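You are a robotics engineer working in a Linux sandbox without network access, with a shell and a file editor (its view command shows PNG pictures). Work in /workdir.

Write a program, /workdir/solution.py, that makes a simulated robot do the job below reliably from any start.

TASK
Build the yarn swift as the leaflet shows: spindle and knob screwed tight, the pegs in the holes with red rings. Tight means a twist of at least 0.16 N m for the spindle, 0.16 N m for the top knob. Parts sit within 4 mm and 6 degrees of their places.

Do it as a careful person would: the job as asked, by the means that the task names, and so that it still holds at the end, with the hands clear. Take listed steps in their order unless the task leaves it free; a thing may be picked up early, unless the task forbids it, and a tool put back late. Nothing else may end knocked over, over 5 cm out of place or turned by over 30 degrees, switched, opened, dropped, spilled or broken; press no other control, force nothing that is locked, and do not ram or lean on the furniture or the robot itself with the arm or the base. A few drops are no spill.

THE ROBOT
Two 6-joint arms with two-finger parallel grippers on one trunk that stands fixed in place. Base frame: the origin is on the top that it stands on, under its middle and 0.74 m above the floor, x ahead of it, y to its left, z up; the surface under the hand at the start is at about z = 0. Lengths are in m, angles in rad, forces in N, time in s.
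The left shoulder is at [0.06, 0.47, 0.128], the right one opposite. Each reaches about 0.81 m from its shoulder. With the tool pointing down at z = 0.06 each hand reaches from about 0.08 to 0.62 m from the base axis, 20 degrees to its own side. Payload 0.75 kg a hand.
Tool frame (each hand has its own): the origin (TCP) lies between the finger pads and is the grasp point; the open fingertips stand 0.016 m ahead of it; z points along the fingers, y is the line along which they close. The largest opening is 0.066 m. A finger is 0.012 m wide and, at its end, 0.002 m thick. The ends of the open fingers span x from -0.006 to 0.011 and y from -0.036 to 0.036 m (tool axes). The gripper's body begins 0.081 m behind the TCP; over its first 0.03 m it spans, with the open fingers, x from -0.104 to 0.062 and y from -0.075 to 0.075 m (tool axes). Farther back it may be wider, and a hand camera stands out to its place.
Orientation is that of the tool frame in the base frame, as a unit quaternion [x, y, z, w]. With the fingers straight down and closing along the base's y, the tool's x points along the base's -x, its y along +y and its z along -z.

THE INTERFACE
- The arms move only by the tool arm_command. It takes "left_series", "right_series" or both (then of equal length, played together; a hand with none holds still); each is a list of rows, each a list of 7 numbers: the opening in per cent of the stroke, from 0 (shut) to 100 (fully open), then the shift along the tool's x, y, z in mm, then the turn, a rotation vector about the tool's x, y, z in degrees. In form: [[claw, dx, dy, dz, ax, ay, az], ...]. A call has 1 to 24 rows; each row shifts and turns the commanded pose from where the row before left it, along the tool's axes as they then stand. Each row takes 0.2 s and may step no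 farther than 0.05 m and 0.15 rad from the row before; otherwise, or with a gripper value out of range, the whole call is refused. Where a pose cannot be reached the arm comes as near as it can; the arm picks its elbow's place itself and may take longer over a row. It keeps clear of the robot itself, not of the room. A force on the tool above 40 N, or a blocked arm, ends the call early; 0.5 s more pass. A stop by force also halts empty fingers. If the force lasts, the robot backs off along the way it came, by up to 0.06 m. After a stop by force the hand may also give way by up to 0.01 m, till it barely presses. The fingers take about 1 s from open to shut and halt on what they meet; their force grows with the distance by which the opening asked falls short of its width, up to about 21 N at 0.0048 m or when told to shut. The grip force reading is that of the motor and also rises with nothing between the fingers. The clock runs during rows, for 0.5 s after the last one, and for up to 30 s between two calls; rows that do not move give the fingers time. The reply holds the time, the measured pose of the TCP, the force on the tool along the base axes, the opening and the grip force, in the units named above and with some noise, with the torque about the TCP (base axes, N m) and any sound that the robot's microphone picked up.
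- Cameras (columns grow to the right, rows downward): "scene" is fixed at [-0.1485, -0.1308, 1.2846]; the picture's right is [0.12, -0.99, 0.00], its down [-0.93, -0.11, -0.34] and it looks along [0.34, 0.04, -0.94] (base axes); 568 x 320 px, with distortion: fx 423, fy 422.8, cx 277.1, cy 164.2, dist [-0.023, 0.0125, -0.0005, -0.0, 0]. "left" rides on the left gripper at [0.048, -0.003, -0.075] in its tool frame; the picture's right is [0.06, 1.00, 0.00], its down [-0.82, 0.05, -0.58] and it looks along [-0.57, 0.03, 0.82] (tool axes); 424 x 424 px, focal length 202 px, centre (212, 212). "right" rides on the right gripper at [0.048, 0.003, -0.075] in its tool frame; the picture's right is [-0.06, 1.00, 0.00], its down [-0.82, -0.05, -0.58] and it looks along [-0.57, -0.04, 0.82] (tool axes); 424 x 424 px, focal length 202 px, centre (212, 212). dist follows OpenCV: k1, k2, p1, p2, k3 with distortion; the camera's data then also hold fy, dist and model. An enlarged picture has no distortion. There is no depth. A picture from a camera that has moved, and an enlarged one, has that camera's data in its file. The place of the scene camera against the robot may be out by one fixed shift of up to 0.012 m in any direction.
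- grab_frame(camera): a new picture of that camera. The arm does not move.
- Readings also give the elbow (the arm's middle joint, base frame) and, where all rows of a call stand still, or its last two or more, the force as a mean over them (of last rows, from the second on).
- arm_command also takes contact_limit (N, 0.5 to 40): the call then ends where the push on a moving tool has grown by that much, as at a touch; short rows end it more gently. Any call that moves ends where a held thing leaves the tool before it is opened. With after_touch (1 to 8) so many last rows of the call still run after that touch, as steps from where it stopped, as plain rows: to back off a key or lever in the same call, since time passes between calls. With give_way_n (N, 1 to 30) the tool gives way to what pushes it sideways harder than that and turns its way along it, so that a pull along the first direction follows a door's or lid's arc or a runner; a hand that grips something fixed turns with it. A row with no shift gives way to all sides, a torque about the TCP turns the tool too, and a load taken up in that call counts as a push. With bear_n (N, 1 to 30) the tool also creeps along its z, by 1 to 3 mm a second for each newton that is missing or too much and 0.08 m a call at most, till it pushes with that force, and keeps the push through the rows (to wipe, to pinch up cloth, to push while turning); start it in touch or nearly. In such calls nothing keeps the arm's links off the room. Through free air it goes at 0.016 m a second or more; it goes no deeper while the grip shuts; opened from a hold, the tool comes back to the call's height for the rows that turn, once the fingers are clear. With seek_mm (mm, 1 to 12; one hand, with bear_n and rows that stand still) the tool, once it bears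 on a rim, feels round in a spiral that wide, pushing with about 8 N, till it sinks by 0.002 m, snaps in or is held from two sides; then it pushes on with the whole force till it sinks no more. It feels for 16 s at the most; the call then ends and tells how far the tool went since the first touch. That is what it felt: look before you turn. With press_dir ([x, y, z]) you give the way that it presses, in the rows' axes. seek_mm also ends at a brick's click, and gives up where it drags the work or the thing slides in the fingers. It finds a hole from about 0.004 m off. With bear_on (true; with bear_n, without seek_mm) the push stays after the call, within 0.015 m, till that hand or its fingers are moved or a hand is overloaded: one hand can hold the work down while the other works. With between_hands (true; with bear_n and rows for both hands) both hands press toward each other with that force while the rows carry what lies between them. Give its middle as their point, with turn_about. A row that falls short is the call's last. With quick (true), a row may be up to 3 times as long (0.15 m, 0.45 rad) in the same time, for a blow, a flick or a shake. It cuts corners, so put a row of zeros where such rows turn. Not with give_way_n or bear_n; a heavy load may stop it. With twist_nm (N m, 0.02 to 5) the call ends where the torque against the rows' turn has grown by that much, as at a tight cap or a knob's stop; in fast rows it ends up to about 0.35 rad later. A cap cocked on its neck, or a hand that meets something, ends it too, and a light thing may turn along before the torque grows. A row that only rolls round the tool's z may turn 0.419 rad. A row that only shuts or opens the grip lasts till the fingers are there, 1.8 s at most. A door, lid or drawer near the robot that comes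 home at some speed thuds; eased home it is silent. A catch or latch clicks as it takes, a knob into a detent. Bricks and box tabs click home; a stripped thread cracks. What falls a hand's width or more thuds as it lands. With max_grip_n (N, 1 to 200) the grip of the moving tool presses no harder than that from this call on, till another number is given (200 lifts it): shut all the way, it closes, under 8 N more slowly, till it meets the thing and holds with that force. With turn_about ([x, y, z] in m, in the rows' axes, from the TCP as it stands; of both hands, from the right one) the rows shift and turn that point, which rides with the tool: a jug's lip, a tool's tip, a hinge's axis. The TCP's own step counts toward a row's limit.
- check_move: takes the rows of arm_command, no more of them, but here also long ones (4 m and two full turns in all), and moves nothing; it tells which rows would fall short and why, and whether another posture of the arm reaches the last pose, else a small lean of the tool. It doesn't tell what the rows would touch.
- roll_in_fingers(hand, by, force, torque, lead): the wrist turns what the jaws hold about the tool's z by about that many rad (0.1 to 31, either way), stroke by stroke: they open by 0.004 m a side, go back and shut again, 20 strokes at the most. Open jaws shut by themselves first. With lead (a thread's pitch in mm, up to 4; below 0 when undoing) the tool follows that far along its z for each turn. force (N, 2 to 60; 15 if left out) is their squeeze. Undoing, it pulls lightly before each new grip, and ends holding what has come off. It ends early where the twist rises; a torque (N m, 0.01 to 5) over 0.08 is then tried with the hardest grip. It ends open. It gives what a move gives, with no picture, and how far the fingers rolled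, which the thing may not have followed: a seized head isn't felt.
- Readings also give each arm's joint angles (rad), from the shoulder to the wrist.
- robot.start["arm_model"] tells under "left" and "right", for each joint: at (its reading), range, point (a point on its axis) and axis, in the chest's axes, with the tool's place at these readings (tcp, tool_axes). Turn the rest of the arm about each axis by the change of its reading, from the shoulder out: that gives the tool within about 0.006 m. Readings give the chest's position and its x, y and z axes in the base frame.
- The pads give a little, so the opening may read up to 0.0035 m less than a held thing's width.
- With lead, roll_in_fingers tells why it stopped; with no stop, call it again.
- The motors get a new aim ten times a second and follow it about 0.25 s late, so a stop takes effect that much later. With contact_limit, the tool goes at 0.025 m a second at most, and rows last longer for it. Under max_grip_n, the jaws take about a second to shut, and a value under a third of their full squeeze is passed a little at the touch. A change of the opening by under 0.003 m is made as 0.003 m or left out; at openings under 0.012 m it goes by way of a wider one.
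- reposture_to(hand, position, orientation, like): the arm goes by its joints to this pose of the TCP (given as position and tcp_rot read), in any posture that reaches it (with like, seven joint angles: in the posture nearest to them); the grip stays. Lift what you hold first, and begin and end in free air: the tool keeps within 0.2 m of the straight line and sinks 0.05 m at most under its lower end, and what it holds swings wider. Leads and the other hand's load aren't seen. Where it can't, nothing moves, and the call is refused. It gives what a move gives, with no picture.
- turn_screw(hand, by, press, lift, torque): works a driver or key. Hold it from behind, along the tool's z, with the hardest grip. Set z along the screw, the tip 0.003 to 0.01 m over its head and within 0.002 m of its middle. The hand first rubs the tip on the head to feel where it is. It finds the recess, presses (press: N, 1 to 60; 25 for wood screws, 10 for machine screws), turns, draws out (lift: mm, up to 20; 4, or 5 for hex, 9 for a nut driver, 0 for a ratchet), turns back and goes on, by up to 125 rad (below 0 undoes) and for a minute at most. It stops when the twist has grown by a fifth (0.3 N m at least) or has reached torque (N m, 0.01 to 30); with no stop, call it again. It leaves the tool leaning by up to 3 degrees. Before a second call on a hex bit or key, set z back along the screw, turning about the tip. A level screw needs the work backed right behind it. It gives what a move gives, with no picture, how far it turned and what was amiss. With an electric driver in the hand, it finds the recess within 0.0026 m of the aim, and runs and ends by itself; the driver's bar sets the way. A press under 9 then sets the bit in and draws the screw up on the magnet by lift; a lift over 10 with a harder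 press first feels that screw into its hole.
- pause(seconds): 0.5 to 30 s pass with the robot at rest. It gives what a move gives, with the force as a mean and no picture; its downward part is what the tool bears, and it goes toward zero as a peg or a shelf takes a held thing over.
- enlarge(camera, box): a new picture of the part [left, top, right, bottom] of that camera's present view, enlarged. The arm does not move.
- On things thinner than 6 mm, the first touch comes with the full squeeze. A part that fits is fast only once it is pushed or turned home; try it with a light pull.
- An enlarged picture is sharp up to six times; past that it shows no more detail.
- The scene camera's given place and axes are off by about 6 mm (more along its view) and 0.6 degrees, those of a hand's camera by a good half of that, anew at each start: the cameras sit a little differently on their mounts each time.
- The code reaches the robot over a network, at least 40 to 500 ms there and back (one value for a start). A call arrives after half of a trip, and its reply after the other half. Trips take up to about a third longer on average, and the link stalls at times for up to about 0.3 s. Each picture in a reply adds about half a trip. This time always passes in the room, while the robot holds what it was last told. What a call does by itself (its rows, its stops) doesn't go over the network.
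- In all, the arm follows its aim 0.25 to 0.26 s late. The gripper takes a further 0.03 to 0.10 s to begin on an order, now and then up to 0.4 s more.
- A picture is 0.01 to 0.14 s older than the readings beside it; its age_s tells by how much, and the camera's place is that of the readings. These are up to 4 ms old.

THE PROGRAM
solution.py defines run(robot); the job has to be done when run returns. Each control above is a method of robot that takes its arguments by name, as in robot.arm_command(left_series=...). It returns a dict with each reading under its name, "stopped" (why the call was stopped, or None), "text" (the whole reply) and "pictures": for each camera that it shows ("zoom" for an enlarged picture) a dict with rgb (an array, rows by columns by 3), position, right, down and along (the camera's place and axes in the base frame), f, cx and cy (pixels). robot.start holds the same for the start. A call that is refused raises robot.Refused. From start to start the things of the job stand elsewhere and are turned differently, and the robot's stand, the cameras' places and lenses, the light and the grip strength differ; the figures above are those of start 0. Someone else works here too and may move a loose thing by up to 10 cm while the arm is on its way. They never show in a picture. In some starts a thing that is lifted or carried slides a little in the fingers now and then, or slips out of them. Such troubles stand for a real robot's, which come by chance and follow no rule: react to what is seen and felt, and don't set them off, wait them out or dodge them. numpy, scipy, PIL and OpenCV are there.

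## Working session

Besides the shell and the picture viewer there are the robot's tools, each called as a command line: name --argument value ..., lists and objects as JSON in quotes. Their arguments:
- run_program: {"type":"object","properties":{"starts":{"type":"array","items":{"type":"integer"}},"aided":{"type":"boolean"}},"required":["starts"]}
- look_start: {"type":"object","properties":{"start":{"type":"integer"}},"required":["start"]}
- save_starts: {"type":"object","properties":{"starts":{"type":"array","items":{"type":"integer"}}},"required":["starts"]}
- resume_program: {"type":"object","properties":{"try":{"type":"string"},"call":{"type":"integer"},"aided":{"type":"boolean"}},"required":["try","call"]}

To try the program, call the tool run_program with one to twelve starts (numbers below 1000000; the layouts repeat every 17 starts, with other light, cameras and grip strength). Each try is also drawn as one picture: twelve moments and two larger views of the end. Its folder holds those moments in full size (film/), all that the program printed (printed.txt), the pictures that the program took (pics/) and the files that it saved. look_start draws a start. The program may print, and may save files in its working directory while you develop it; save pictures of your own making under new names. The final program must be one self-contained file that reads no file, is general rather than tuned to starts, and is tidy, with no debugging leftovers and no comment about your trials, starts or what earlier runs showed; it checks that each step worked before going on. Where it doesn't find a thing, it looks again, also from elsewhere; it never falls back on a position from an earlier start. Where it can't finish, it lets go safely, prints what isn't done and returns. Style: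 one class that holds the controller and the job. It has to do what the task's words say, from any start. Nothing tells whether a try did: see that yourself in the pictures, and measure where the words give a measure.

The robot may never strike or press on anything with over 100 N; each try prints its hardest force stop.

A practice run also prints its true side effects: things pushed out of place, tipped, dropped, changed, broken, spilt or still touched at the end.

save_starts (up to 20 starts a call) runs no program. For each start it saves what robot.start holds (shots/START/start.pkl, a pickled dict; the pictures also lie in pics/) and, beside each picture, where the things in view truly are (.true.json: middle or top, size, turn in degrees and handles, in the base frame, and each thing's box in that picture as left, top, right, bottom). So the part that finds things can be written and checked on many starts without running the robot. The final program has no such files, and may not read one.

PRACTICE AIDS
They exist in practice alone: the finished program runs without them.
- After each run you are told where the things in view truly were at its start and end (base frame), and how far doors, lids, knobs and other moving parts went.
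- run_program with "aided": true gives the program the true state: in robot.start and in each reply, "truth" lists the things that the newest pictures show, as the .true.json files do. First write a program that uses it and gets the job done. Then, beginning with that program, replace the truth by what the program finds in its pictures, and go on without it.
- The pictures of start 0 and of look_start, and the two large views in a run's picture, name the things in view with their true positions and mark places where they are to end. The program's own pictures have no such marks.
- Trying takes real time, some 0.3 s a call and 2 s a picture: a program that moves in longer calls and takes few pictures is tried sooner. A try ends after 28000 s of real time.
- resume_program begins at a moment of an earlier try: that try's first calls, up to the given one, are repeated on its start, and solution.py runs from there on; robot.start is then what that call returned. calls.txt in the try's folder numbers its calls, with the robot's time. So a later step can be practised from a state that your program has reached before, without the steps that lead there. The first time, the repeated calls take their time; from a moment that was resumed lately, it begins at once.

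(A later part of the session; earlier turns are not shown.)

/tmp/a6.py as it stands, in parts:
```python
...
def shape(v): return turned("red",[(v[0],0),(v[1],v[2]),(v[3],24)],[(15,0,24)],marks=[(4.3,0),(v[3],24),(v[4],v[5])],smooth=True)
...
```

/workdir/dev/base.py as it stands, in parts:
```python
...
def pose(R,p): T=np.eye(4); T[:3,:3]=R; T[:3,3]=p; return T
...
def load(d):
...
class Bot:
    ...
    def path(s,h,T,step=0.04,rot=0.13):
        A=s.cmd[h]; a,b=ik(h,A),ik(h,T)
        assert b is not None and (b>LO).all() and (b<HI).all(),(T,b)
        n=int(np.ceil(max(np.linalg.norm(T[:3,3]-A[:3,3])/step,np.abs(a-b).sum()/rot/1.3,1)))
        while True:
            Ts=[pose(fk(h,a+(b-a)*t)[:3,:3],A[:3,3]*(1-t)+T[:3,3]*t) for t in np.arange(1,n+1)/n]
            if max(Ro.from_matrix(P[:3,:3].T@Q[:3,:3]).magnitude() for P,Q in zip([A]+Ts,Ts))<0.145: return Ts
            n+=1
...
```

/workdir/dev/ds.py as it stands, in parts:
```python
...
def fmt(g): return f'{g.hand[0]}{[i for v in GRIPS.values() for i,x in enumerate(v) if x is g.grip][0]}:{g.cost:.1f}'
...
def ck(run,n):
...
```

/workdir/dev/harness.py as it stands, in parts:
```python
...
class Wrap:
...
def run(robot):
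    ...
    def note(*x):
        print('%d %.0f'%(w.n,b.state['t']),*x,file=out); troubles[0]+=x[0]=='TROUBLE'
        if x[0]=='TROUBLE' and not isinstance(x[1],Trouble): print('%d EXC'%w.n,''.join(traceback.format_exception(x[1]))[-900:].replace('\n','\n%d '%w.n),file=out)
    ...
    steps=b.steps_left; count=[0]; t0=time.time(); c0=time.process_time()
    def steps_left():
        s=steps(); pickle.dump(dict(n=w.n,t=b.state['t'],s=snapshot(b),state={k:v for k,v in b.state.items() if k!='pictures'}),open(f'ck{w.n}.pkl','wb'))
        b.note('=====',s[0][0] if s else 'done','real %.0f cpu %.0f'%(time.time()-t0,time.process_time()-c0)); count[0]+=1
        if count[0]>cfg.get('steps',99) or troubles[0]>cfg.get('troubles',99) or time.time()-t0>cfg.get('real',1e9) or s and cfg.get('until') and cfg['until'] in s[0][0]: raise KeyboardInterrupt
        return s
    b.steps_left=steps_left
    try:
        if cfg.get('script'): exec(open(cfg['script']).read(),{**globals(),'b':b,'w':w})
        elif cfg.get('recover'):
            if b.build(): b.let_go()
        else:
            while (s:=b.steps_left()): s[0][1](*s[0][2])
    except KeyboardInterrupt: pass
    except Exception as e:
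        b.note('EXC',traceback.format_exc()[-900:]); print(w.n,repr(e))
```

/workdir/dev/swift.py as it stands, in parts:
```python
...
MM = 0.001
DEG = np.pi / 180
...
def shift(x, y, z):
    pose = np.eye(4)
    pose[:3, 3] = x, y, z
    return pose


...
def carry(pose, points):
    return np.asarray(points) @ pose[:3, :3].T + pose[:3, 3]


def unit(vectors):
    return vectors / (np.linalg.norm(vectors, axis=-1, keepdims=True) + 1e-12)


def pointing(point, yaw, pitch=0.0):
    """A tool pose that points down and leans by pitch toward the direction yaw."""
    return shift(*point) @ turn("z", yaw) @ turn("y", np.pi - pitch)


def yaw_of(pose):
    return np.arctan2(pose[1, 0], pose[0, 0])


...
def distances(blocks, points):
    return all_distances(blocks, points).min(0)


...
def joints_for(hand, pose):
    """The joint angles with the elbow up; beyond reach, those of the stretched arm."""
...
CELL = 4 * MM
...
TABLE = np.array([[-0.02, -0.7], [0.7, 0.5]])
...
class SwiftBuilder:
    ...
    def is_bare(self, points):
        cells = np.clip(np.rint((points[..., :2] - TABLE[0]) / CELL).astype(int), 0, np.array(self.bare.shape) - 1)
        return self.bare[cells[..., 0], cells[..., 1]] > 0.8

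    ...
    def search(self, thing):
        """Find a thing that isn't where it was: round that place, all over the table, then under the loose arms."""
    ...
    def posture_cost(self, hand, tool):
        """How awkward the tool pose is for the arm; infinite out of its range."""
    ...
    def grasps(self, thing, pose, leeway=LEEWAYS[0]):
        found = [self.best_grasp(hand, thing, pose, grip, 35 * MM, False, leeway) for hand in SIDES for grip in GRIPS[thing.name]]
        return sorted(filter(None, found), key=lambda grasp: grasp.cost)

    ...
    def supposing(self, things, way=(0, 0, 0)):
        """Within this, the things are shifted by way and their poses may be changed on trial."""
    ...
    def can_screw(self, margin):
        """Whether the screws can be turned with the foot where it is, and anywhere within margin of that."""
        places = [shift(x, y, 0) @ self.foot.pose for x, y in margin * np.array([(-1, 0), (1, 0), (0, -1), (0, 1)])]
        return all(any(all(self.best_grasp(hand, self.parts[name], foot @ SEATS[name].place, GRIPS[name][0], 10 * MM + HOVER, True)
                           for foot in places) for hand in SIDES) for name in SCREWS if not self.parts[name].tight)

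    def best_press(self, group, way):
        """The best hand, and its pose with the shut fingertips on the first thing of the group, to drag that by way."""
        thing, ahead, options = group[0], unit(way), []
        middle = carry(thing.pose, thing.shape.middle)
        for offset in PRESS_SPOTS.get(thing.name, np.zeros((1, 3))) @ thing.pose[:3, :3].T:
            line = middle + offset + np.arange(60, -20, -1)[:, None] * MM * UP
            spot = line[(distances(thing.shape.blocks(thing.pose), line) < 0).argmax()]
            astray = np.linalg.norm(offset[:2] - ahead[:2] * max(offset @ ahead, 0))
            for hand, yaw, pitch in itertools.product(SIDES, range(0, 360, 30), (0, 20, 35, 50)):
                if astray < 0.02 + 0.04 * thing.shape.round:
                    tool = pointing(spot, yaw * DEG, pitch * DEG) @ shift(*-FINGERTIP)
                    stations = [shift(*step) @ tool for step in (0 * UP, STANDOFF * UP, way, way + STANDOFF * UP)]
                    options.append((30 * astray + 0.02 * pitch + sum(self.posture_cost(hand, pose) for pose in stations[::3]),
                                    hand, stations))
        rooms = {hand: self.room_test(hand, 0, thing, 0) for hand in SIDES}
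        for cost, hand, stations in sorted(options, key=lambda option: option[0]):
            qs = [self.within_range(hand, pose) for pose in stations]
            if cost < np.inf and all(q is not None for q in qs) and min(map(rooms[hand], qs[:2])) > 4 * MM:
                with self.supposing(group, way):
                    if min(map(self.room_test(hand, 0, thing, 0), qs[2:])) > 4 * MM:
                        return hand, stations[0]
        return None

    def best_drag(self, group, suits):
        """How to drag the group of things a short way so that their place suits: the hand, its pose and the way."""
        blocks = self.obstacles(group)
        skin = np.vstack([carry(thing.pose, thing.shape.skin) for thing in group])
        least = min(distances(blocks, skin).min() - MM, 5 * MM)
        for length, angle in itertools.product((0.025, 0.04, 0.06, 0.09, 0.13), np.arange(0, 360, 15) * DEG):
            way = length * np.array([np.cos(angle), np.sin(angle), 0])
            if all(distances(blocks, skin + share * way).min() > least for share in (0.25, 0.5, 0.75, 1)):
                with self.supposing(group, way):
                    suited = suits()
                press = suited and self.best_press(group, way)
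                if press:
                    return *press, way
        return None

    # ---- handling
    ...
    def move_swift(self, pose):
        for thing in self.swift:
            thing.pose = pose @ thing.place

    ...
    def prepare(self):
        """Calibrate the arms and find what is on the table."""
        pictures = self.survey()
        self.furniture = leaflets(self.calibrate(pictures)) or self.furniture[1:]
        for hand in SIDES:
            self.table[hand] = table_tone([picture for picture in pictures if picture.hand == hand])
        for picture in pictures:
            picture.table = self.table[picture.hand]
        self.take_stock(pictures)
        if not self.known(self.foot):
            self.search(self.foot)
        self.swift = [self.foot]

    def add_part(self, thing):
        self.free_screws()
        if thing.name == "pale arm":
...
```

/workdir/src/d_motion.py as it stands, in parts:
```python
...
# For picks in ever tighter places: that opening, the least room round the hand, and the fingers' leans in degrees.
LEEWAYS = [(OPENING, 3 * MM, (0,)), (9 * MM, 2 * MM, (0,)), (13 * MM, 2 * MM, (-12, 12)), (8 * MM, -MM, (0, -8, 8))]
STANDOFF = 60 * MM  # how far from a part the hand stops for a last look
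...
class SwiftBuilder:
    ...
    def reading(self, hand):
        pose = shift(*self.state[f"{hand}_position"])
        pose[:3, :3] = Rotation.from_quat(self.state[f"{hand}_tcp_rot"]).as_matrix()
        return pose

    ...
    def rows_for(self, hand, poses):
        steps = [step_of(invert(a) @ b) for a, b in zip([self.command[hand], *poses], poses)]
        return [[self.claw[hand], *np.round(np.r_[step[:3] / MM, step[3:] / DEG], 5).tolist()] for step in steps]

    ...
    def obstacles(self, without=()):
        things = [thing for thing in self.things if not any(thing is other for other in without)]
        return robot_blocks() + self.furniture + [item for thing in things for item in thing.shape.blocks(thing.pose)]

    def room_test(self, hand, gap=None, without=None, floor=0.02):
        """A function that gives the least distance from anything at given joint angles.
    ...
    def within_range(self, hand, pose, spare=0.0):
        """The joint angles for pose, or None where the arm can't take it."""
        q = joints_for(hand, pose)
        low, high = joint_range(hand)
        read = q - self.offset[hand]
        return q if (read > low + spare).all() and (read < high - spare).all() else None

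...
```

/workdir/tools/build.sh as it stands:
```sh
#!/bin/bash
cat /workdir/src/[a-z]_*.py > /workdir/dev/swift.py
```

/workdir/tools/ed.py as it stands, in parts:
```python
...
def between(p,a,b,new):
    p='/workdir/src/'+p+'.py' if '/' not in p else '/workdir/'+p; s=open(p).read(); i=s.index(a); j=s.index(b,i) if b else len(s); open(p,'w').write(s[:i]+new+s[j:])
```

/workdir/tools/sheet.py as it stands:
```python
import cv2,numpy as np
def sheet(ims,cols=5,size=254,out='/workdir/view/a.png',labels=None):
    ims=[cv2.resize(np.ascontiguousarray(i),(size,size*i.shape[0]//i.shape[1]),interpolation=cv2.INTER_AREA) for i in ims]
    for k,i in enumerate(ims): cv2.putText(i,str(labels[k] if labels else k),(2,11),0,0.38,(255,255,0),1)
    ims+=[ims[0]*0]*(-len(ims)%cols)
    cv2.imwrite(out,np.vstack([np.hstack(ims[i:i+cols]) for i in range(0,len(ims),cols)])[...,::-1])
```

View /workdir/view/a.png

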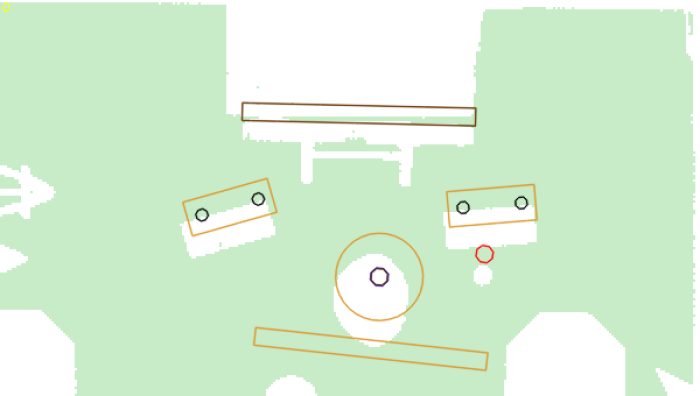

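```bash
cd /workdir; python3 -c "
import pickle
s=pickle.load(open('shots/0/start.pkl','rb'))
m=s['arm_model']
for h in ('right','left'):
    print(h)
    for k,v in m[h].items(): print(' ',k,v)
" | cut -c1-900; grep -h "out of reach" runs/*/replies.txt | sed -E 's/.*\((row [0-9]+: )?([^;]*);.*/\2/' | sort | uniq -c | sort -rn | head
```

```text
right
  at [0.70983, 0.1309, 0.0, 1.43134, 0.00087, 1.60047, 0.70441]
  range [[-3.05433, 3.05433], [-1.81514, 1.22173], [0.0, 0.0], [0.03491, 3.10669], [-3.05433, 3.05433], [-1.8326, 2.19911], [-3.05433, 3.05433]]
  point [[0.06, -0.47, -0.048], [0.06, -0.47, 0.0], [0.06, -0.47, 0.0], [0.1345, -0.406, 0.2897], [0.2862, -0.2757, 0.2914], [0.362, -0.2105, 0.2923], [0.3603, -0.2119, 0.1875]]
  axis [[0.0, 0.0, 1.0], [-0.6517, 0.7585, 0.0], [0.0, 0.0, 0.0], [-0.6517, 0.7585, 0.0], [0.7584, 0.6517, 0.0086], [-0.6517, 0.7585, 0.0008], [-0.0165, -0.0131, -0.9998]]
  slides [False, False, False, False, False, False, False]
  tcp [0.3588, -0.2131, 0.0926]
  tool_axes [[-0.9999, -0.0046, 0.0157], [-0.0048, 0.9999, -0.013], [-0.0157, -0.0131, -0.9998]]
left
  at [1.10026, 0.64123, 0.0, 0.56077, 0.00035, 1.9628, 1.0931]
  range [[-3.05433, 3.05433], [-1.81514, 1.22173], [0.0, 0.0], [0.03491, 3.10669], [-3.05433, 3.05433], [-1.8326, 2.19911], [-3.05433, 3.05433]]
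  point [[0.06, 0.47, -0.048], [0.06, 0.47, 0.0], [0.06, 0.47, 0.0], [0.163, 0.2675, 0.2048], [0.2475, 0.1012, 0.2769], [0.2898, 0.0181, 0.313], [0.2887, 0.0202, 0.2083]]
  axis [[0.0, 0.0, -1.0], [0.8913, 0.4533, 0.0], [0.0, 0.0, 0.0], [0.8913, 0.4533, 0.0], [-0.4228, 0.8314, -0.3606], [0.8914, 0.4532, -0.0003], [0.0107, -0.0205, 0.9997]]
  slides [False, False, False, False, False, False, False]
  tcp [0.2878, 0.0222, 0.1133]
  tool_axes [[-0.9999, 0.0065, 0.0101], [0.0067, 0.9998, 0.0204], [-0.0099, 0.0205, -0.9997]]
      5 the arm would meet the robot's body
```

```bash
cd /workdir; cat > /tmp/s1.py <<'E'
hand='right'
start=b.reading(hand)
for yaw in (90,0):
  for z in (0.02,0.1):
    b.note('yaw',yaw,'z',z)
    for y in (-0.34,-0.28,-0.22,-0.16,-0.1):
        row=[]
        for x in (0.02,0.06,0.09,0.12,0.15):
            T=pointing([x,y,z],yaw*DEG); M=pointing([0.25,y,0.12],yaw*DEG)
            b.command[hand]=start
            r=robot.check_move(right_series=b.rows_for(hand,[M,T]))
            t=r['text']
            row.append('%.2f:%s'%(joints_for(hand,T)[0],'X' if 'short' in t and 'body' in t else '.'))
            if y==-0.22 and z==0.02 and yaw==90: b.note(t[:400])
        b.note(y,*row)
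E
echo '{"script":"/tmp/s1.py"}' > dev/cfg.json; sed -i "s/{\*\*globals(),'b':b,'w':w}/{**globals(),'b':b,'w':w,'robot':robot}/" dev/harness.py; tools/build.sh
```

```text
(no output)
```

run_program --starts '[0]'

```text
start 0: the program ran to its end; ended at 40 s after 100 calls; force stops 0; side effects: none; picture: runs/033_start0/film.png
truly, at the start (base frame, m): swift foot middle [0.237, -0.147, 0.017], turned 88.0 degrees; thick washer middle [0.53, 0.14, 0.004], turned -84.0 degrees; pale arm middle [0.417, -0.111, 0.021], turned -86.0 degrees; dark arm middle [0.481, -0.106, 0.021], turned -86.0 degrees; yarn peg middle [0.304, 0.094, 0.061], turned 70.0 degrees; yarn peg middle [0.27, 0.0, 0.061], turned 70.0 degrees; yarn peg middle [0.244, -0.303, 0.061], turned 115.0 degrees; yarn peg middle [0.287, -0.394, 0.061], turned 115.0 degrees; spindle middle [0.253, 0.215, 0.015], turned -112.0 degrees; top knob middle [0.389, -0.392, 0.012], turned -100.0 degrees; spindle rack middle [0.287, 0.047, 0.012], turned -110.0 degrees; arm rest middle [0.449, -0.108, 0.006], turned -86.0 degrees; peg holder middle [0.266, -0.349, 0.012], turned -65.0 degrees; leaflet middle [0.638, -0.136, 0.133], turned -87.0 degrees
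truly, at the end (base frame, m): swift foot middle [0.237, -0.147, 0.017], turned 88.0 degrees; thick washer middle [0.53, 0.14, 0.004], turned -84.0 degrees; pale arm middle [0.417, -0.111, 0.021], turned -86.0 degrees; dark arm middle [0.481, -0.106, 0.021], turned -86.0 degrees; yarn peg middle [0.304, 0.094, 0.061], turned 70.0 degrees; yarn peg middle [0.27, 0.0, 0.061], turned 70.0 degrees; yarn peg middle [0.244, -0.303, 0.061], turned 115.0 degrees; yarn peg middle [0.287, -0.394, 0.061], turned 115.0 degrees; spindle middle [0.253, 0.215, 0.015], turned -112.0 degrees; top knob middle [0.389, -0.392, 0.012], turned -100.0 degrees; spindle rack middle [0.287, 0.047, 0.012], turned -110.0 degrees; arm rest middle [0.449, -0.108, 0.006], turned -86.0 degrees; peg holder middle [0.266, -0.349, 0.012], turned -65.0 degrees; leaflet middle [0.638, -0.136, 0.133], turned -87.0 degrees
```

```bash
cd /workdir; cut -c1-420 runs/033*/out.txt
```

```text
0 0 yaw 90 z 0.02
0 0 -0.34 1.87:X 1.57:X 1.34:X 1.14:. 0.97:.
0 0 -0.28 1.78:X 1.57:X 1.41:X 1.26:. 1.13:.
0 0 right hand would fall short: row 2 (row 2: the arm would meet the robot's body; short by 0.109 m and 0.0 rad; no clear posture reaches the last pose from here; it does with the tool turned by [0.0, 0.524, 0.0] rad about the base axes)
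0 0 right hand would fall short: row 2 (row 2: the arm would meet the robot's body; short by 0.067 m and 0.0 rad; no clear posture reaches the last pose from here; it does with the tool turned by [0.0, 0.524, 0.0] rad about the base axes)
0 0 right hand would fall short: row 2 (row 2: the arm would meet the robot's body; short by 0.035 m and 0.0 rad; no clear posture reaches the last pose from here; it does with the tool turned by [0.0, 0.262, 0.0] rad about the base axes)
0 0 every row is in reach
0 0 every row is in reach
0 0 -0.22 1.73:X 1.57:X 1.45:X 1.34:. 1.23:.
0 0 -0.16 1.70:X 1.57:X 1.47:X 1.38:X 1.29:.
0 0 -0.1 1.68:X 1.57:X 1.49:X 1.41:X 1.33:.
0 0 yaw 90 z 0.1
0 0 -0.34 1.87:X 1.57:X 1.34:. 1.14:. 0.97:.
0 0 -0.28 1.78:X 1.57:X 1.41:X 1.26:. 1.13:.
0 0 -0.22 1.73:X 1.57:X 1.45:X 1.34:. 1.23:.
0 0 -0.16 1.70:X 1.57:X 1.47:X 1.38:X 1.29:.
0 0 -0.1 1.68:X 1.57:X 1.49:X 1.41:X 1.33:.
0 0 yaw 0 z 0.02
0 0 -0.34 1.87:X 1.57:X 1.34:X 1.14:X 0.97:X
0 0 -0.28 1.78:X 1.57:X 1.41:X 1.26:. 1.13:.
0 0 -0.22 1.73:X 1.57:X 1.45:X 1.34:. 1.23:.
0 0 -0.16 1.70:X 1.57:X 1.47:X 1.38:X 1.29:.
0 0 -0.1 1.68:X 1.57:X 1.49:X 1.41:X 1.33:.
0 0 yaw 0 z 0.1
0 0 -0.34 1.87:X 1.57:X 1.34:. 1.14:. 0.97:.
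0 0 -0.28 1.78:X 1.57:X 1.41:X 1.26:. 1.13:.
0 0 -0.22 1.73:X 1.57:X 1.45:X 1.34:. 1.23:.
0 0 -0.16 1.70:X 1.57:X 1.47:X 1.38:X 1.29:.
0 0 -0.1 1.68:X 1.57:X 1.49:X 1.41:X 1.33:.
```

```bash
cd /workdir; cat > /tmp/a2.py <<'E'
import sys; sys.path.insert(0,'/workdir/dev')
from ds import *
import time
b=ck('031_start75',503); th=b.parts['pale arm']
for lee in ((10*MM,-MM,(-16,16)),(10*MM,-3*MM,(-22,22)),(10*MM,-5*MM,(-28,28))):
    print(lee,[fmt(g) for g in b.grasps(th,th.pose,lee)])
    for d in (0.1,0.2,0.3):
        print('  ',d,[fmt(g) for g in b.grasps(th,shift(*th.pose[:3,0]*d)@th.pose,lee)], b.best_press([th],th.pose[:3,0]*d) is not None)
for d in (0.1,0.2,0.3,0.35): print(d,[fmt(g) for g in b.grasps(th,shift(*th.pose[:3,0]*d)@th.pose)])
E
tools/py /tmp/a2.py
```

```text
(0.01, -0.001, (-16, 16)) []
   0.1 [] True
   0.2 ['l3:1.3', 'l5:1.3'] True
   0.3 ['l3:1.1', 'l1:1.1', 'l4:1.2', 'l5:1.2', 'l2:1.3', 'l0:1.3'] True
(0.01, -0.003, (-22, 22)) ['r5:1.7', 'r3:3.0', 'r1:22.6']
   0.1 ['l5:-13.2'] True
   0.2 ['l5:1.5', 'l3:1.5', 'l4:1.7', 'l1:1.8', 'l0:2.5'] True
   0.3 ['l5:1.4', 'l3:1.4', 'l4:1.5', 'l1:1.7', 'l2:1.8', 'l0:2.2'] True
(0.01, -0.005, (-28, 28)) ['r3:-8.6', 'r1:-2.3', 'r5:5.2']
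   0.1 ['l5:-167.3', 'l3:-22.3', 'r4:-14.4', 'r0:4.4'] True
   0.2 ['l5:1.8', 'l3:2.2', 'l4:2.5', 'l1:2.9', 'l2:3.1', 'l0:3.9', 'r3:7.7'] True
   0.3 ['l5:1.8', 'l3:2.2', 'l4:2.3', 'l1:2.8', 'l2:2.9', 'l0:3.8'] True
0.1 []
0.2 []
0.3 ['l3:1.1', 'l5:1.8']
0.35 ['l1:0.9']
```

```bash
cd /workdir; cat > /tmp/e.py <<'E'
from tools.ed import *
between('f_plan','    def best_press(',None,'''    def best_press(self, group, way):
        """The best hand, and its pose with the shut fingertips on the first thing of the group, to drag that by way."""
        thing, ahead, options = group[0], unit(way), []
        for offset in PRESS_SPOTS.get(thing.name, np.zeros((1, 3))) @ thing.pose[:3, :3].T:
            line = carry(thing.pose, thing.shape.middle) + offset + np.outer(np.arange(60, -20, -1) * MM, UP)
            spot = line[(distances(thing.shape.blocks(thing.pose), line) < 0).argmax()]
            astray = np.linalg.norm(offset[:2] - ahead[:2] * max(offset @ ahead, 0))
            for hand, yaw, pitch in itertools.product(SIDES, range(0, 360, 30), (0, 20, 35, 50)):
                if astray < 0.02 + 0.04 * thing.shape.round:
                    tool = pointing(spot, yaw * DEG, pitch * DEG) @ shift(*-FINGERTIP)
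                    cost = self.posture_cost(hand, tool) + self.posture_cost(hand, shift(*way) @ tool)
                    options.append((cost + 30 * astray + 0.02 * pitch, hand, tool))

        def clear(hand, tool, share):
            with self.supposing(group, share * way):
                qs = [self.within_range(hand, shift(*share * way + high * UP) @ tool) for high in (0, STANDOFF)]
                return all(q is not None and self.room_test(hand, 0, thing, -0.01)(q) > 4 * MM for q in qs)

        return next(((hand, tool) for cost, hand, tool in sorted(options, key=lambda option: option[0])
                     if cost < np.inf and all(clear(hand, tool, share) for share in (0, 1, 0.5))), None)

    def best_drag(self, group, suits):
        """How to drag the group of things to the nearest place that suits: the hand, its pose and the way, or None."""
        blocks, own = self.obstacles(group), group[0].shape.blocks(group[0].pose)
        skin = np.vstack([carry(thing.pose, thing.shape.skin) for thing in group])
        least = min(distances(blocks, skin).min() - MM, 5 * MM)
        for length, angle in itertools.product((0.025, 0.04, 0.06, 0.09, 0.13, 0.2, 0.3), np.arange(0, 360, 15) * DEG):
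            way = length * np.array([np.cos(angle + yaw_of(group[0].pose)), np.sin(angle + yaw_of(group[0].pose)), 0])
            swept = np.vstack([skin + share * way for share in np.linspace(0.2, 1, 5)])
            unseen = ~self.is_bare(swept) & (swept[:, 2] < 0.02) & (distances(own, swept) > 0.015)
            if distances(blocks, swept).min() > least and unseen.mean() < 0.03:
                with self.supposing(group, way):
                    suited = suits()
                press = suited and self.best_press(group, way)
                if press:
                    return *press, way
        return None
''')
sub('d_motion','(8 * MM, -MM, (0, -8, 8))]','(8 * MM, -MM, (0, -8, 8)),\n           (10 * MM, -MM, (-17, 17))]')
E
PYTHONPATH=. python3 /tmp/e.py; cat > /tmp/a2.py <<'E'
import sys; sys.path.insert(0,'/workdir/dev')
from ds import *
import time
b=ck('031_start63',85); t0=time.time(); print(b.can_screw(4*MM))
p=b.best_drag(b.swift,lambda:b.can_screw(12*MM)); print(p and (p[0],p[1][:3,3],p[1][:3,2],p[2]),time.time()-t0)
b=ck('031_start63',62); t0=time.time(); print(b.can_screw(4*MM))
p=b.best_drag(b.swift,lambda:b.can_screw(12*MM)); print(p and (p[0],p[1][:3,3],p[1][:3,2],p[2]),time.time()-t0)
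b=ck('031_start75',503); t0=time.time(); th=b.parts['pale arm']
p=b.best_drag([th],lambda:b.grasps(th,th.pose)); print(p and (p[0],p[1][:3,3],p[1][:3,2],p[2]),time.time()-t0)
# random co-worker moves of the foot
rng=np.random.default_rng(0)
for run in sorted(glob.glob('/workdir/runs/031_*')):
    run=run.split('/')[-1]; ns=sorted(int(f.split('ck')[-1][:-4]) for f in glob.glob(f'/workdir/runs/{run}/ck*.pkl'))
    b=ck(run,ns[1]); home=b.foot.pose; out=[]
    while len(out)<6:
        d=rng.uniform(-.1,.1,2)
        if np.linalg.norm(d)>0.1: continue
        b.move_swift(shift(*d,0)@home)
        if distances(b.obstacles([b.foot]),carry(b.foot.pose,b.foot.shape.skin)).min()<0.005: continue
        if b.can_screw(4*MM): out.append('ok'); continue
        p=b.best_drag(b.swift,lambda:b.can_screw(12*MM)); out.append(f'{b.foot.pose[:2,3]}'+('%.0f'%(np.linalg.norm(p[2])/MM) if p else 'NONE'))
    print(run,home[:2,3],*out)
E
tools/py /tmp/a2.py
```

```text
False
('right', array([ 0.18, -0.11,  0.05]), array([ 0.,  0., -1.]), array([ 0.06, -0.01,  0.  ])) 1.1565732955932617
False
('right', array([ 0.22, -0.07,  0.05]), array([ 0.,  0., -1.]), array([ 0.02, -0.  ,  0.  ])) 0.8410017490386963
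None 1.0065772533416748
031_start63 [ 0.18 -0.06] ok [ 0.2  -0.01]25 [0.19 0.03]25 ok [ 0.14 -0.07]NONE ok
031_start64 [ 0.29 -0.26] ok ok ok ok ok ok
031_start65 [ 0.19 -0.1 ] ok ok [ 0.17 -0.02]NONE [ 0.14 -0.07]NONE ok ok
031_start66 [ 0.24 -0.27] ok ok ok ok ok ok
031_start67 [ 0.23 -0.11] [ 0.15 -0.06]NONE ok ok ok ok ok
031_start68 [ 0.23 -0.15] ok ok [ 0.15 -0.12]300 ok ok ok
031_start70 [ 0.22 -0.18] ok ok ok ok ok ok
031_start72 [ 0.2  -0.14] [ 0.14 -0.14]25 ok ok ok ok [ 0.13 -0.16]25
031_start73 [ 0.27 -0.15] ok ok ok ok ok ok
031_start75 [ 0.19 -0.13] ok ok ok [ 0.11 -0.11]NONE [ 0.13 -0.06]130 ok
031_start76 [ 0.32 -0.14] ok ok ok ok ok ok
031_start79 [ 0.2  -0.07] ok [ 0.14 -0.09]NONE ok [ 0.14 -0.04]NONE ok ok
```

```bash
cd /workdir; cat > /tmp/a2.py <<'E'
import sys; sys.path.insert(0,'/workdir/dev')
from ds import *
b=ck('031_start75',503); th=b.parts['pale arm']
skin=carry(th.pose,th.shape.skin); blocks=b.obstacles([th]); own=th.shape.blocks(th.pose)
print(distances(blocks,skin).min())
for L in (0.2,0.3):
  for a in (-15,0,15):
    way=L*np.array([np.cos(a*DEG+yaw_of(th.pose)),np.sin(a*DEG+yaw_of(th.pose)),0])
    swept = np.vstack([skin + share * way for share in np.linspace(0.2, 1, 5)])
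    unseen = ~b.is_bare(swept) & (swept[:, 2] < 0.02) & (distances(own, swept) > 0.015)
    print(L,a,distances(blocks,swept).min(),unseen.mean(),b.best_press([th],way) is not None)
for run,xy in (('031_start63',(.14,-.07)),('031_start65',(.17,-.02)),('031_start67',(.15,-.06)),('031_start75',(.11,-.11)),('031_start79',(.14,-.04)),('031_start68',(.15,-.12))):
    ns=sorted(int(f.split('ck')[-1][:-4]) for f in glob.glob(f'/workdir/runs/{run}/ck*.pkl')); b=ck(run,ns[1])
    g=np.stack(np.meshgrid(*[np.arange(n) for n in b.bare.shape],indexing='ij'),-1)*CELL+TABLE[0]
    b.bare+=np.linalg.norm(g-b.foot.pose[:2,3],axis=2)<0.085
    b.move_swift(shift(*xy,0))
    p=b.best_drag(b.swift,lambda:b.can_screw(12*MM)); print(run,p and (p[0],p[2]))
E
tools/py /tmp/a2.py
```

```text
0.005723432091107629
0.2 -15 -0.01693504417654237 0.039285714285714285 True
0.2 0 0.005706174306161646 0.0 True
0.2 15 -0.01826755345534936 0.09821428571428571 False
0.3 -15 -0.01693504417654237 0.03214285714285714 True
0.3 0 0.0036921432886676125 0.0 True
0.3 15 -0.01826755345534936 0.14821428571428572 True
031_start63 ('right', array([0.06, 0.  , 0.  ]))
031_start65 ('right', array([ 0.02, -0.03,  0.  ]))
031_start67 ('right', array([0.04, 0.  , 0.  ]))
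031_start75 ('right', array([0.06, 0.  , 0.  ]))
031_start79 ('right', array([ 0.04, -0.04,  0.  ]))
031_start68 ('right', array([0.03, 0.  , 0.  ]))
```

```bash
cd /workdir; cat > /tmp/e.py <<'E'
from tools.ed import *
sub('f_plan','least = min(distances(blocks, skin).min() - MM, 5 * MM)','least = min(distances(blocks, skin).min() - 3 * MM, 3 * MM)')
sub('h_job','''            self.search(self.foot)
        self.swift = [self.foot]
''','''            self.search(self.foot)
        spots = TABLE[0] + np.moveaxis(np.indices(self.bare.shape), 0, -1) * CELL
        self.bare += np.linalg.norm(spots - self.foot.pose[:2, 3], axis=2) < 0.085  # nothing else lies under the foot
        self.swift = [self.foot]
''')
E
PYTHONPATH=. python3 /tmp/e.py; tools/build.sh; python3 - <<'E'
import json
d=["spindle","washer","pale arm","dark arm","knob","peg"]
c={"recover":1,"troubles":7,"real":4500}
for s in (75,76,79,81): c[str(s)]={"drop":d,"troubles":8}
json.dump(c,open('/workdir/dev/cfg.json','w'))
E
```

```text
(no output)
```

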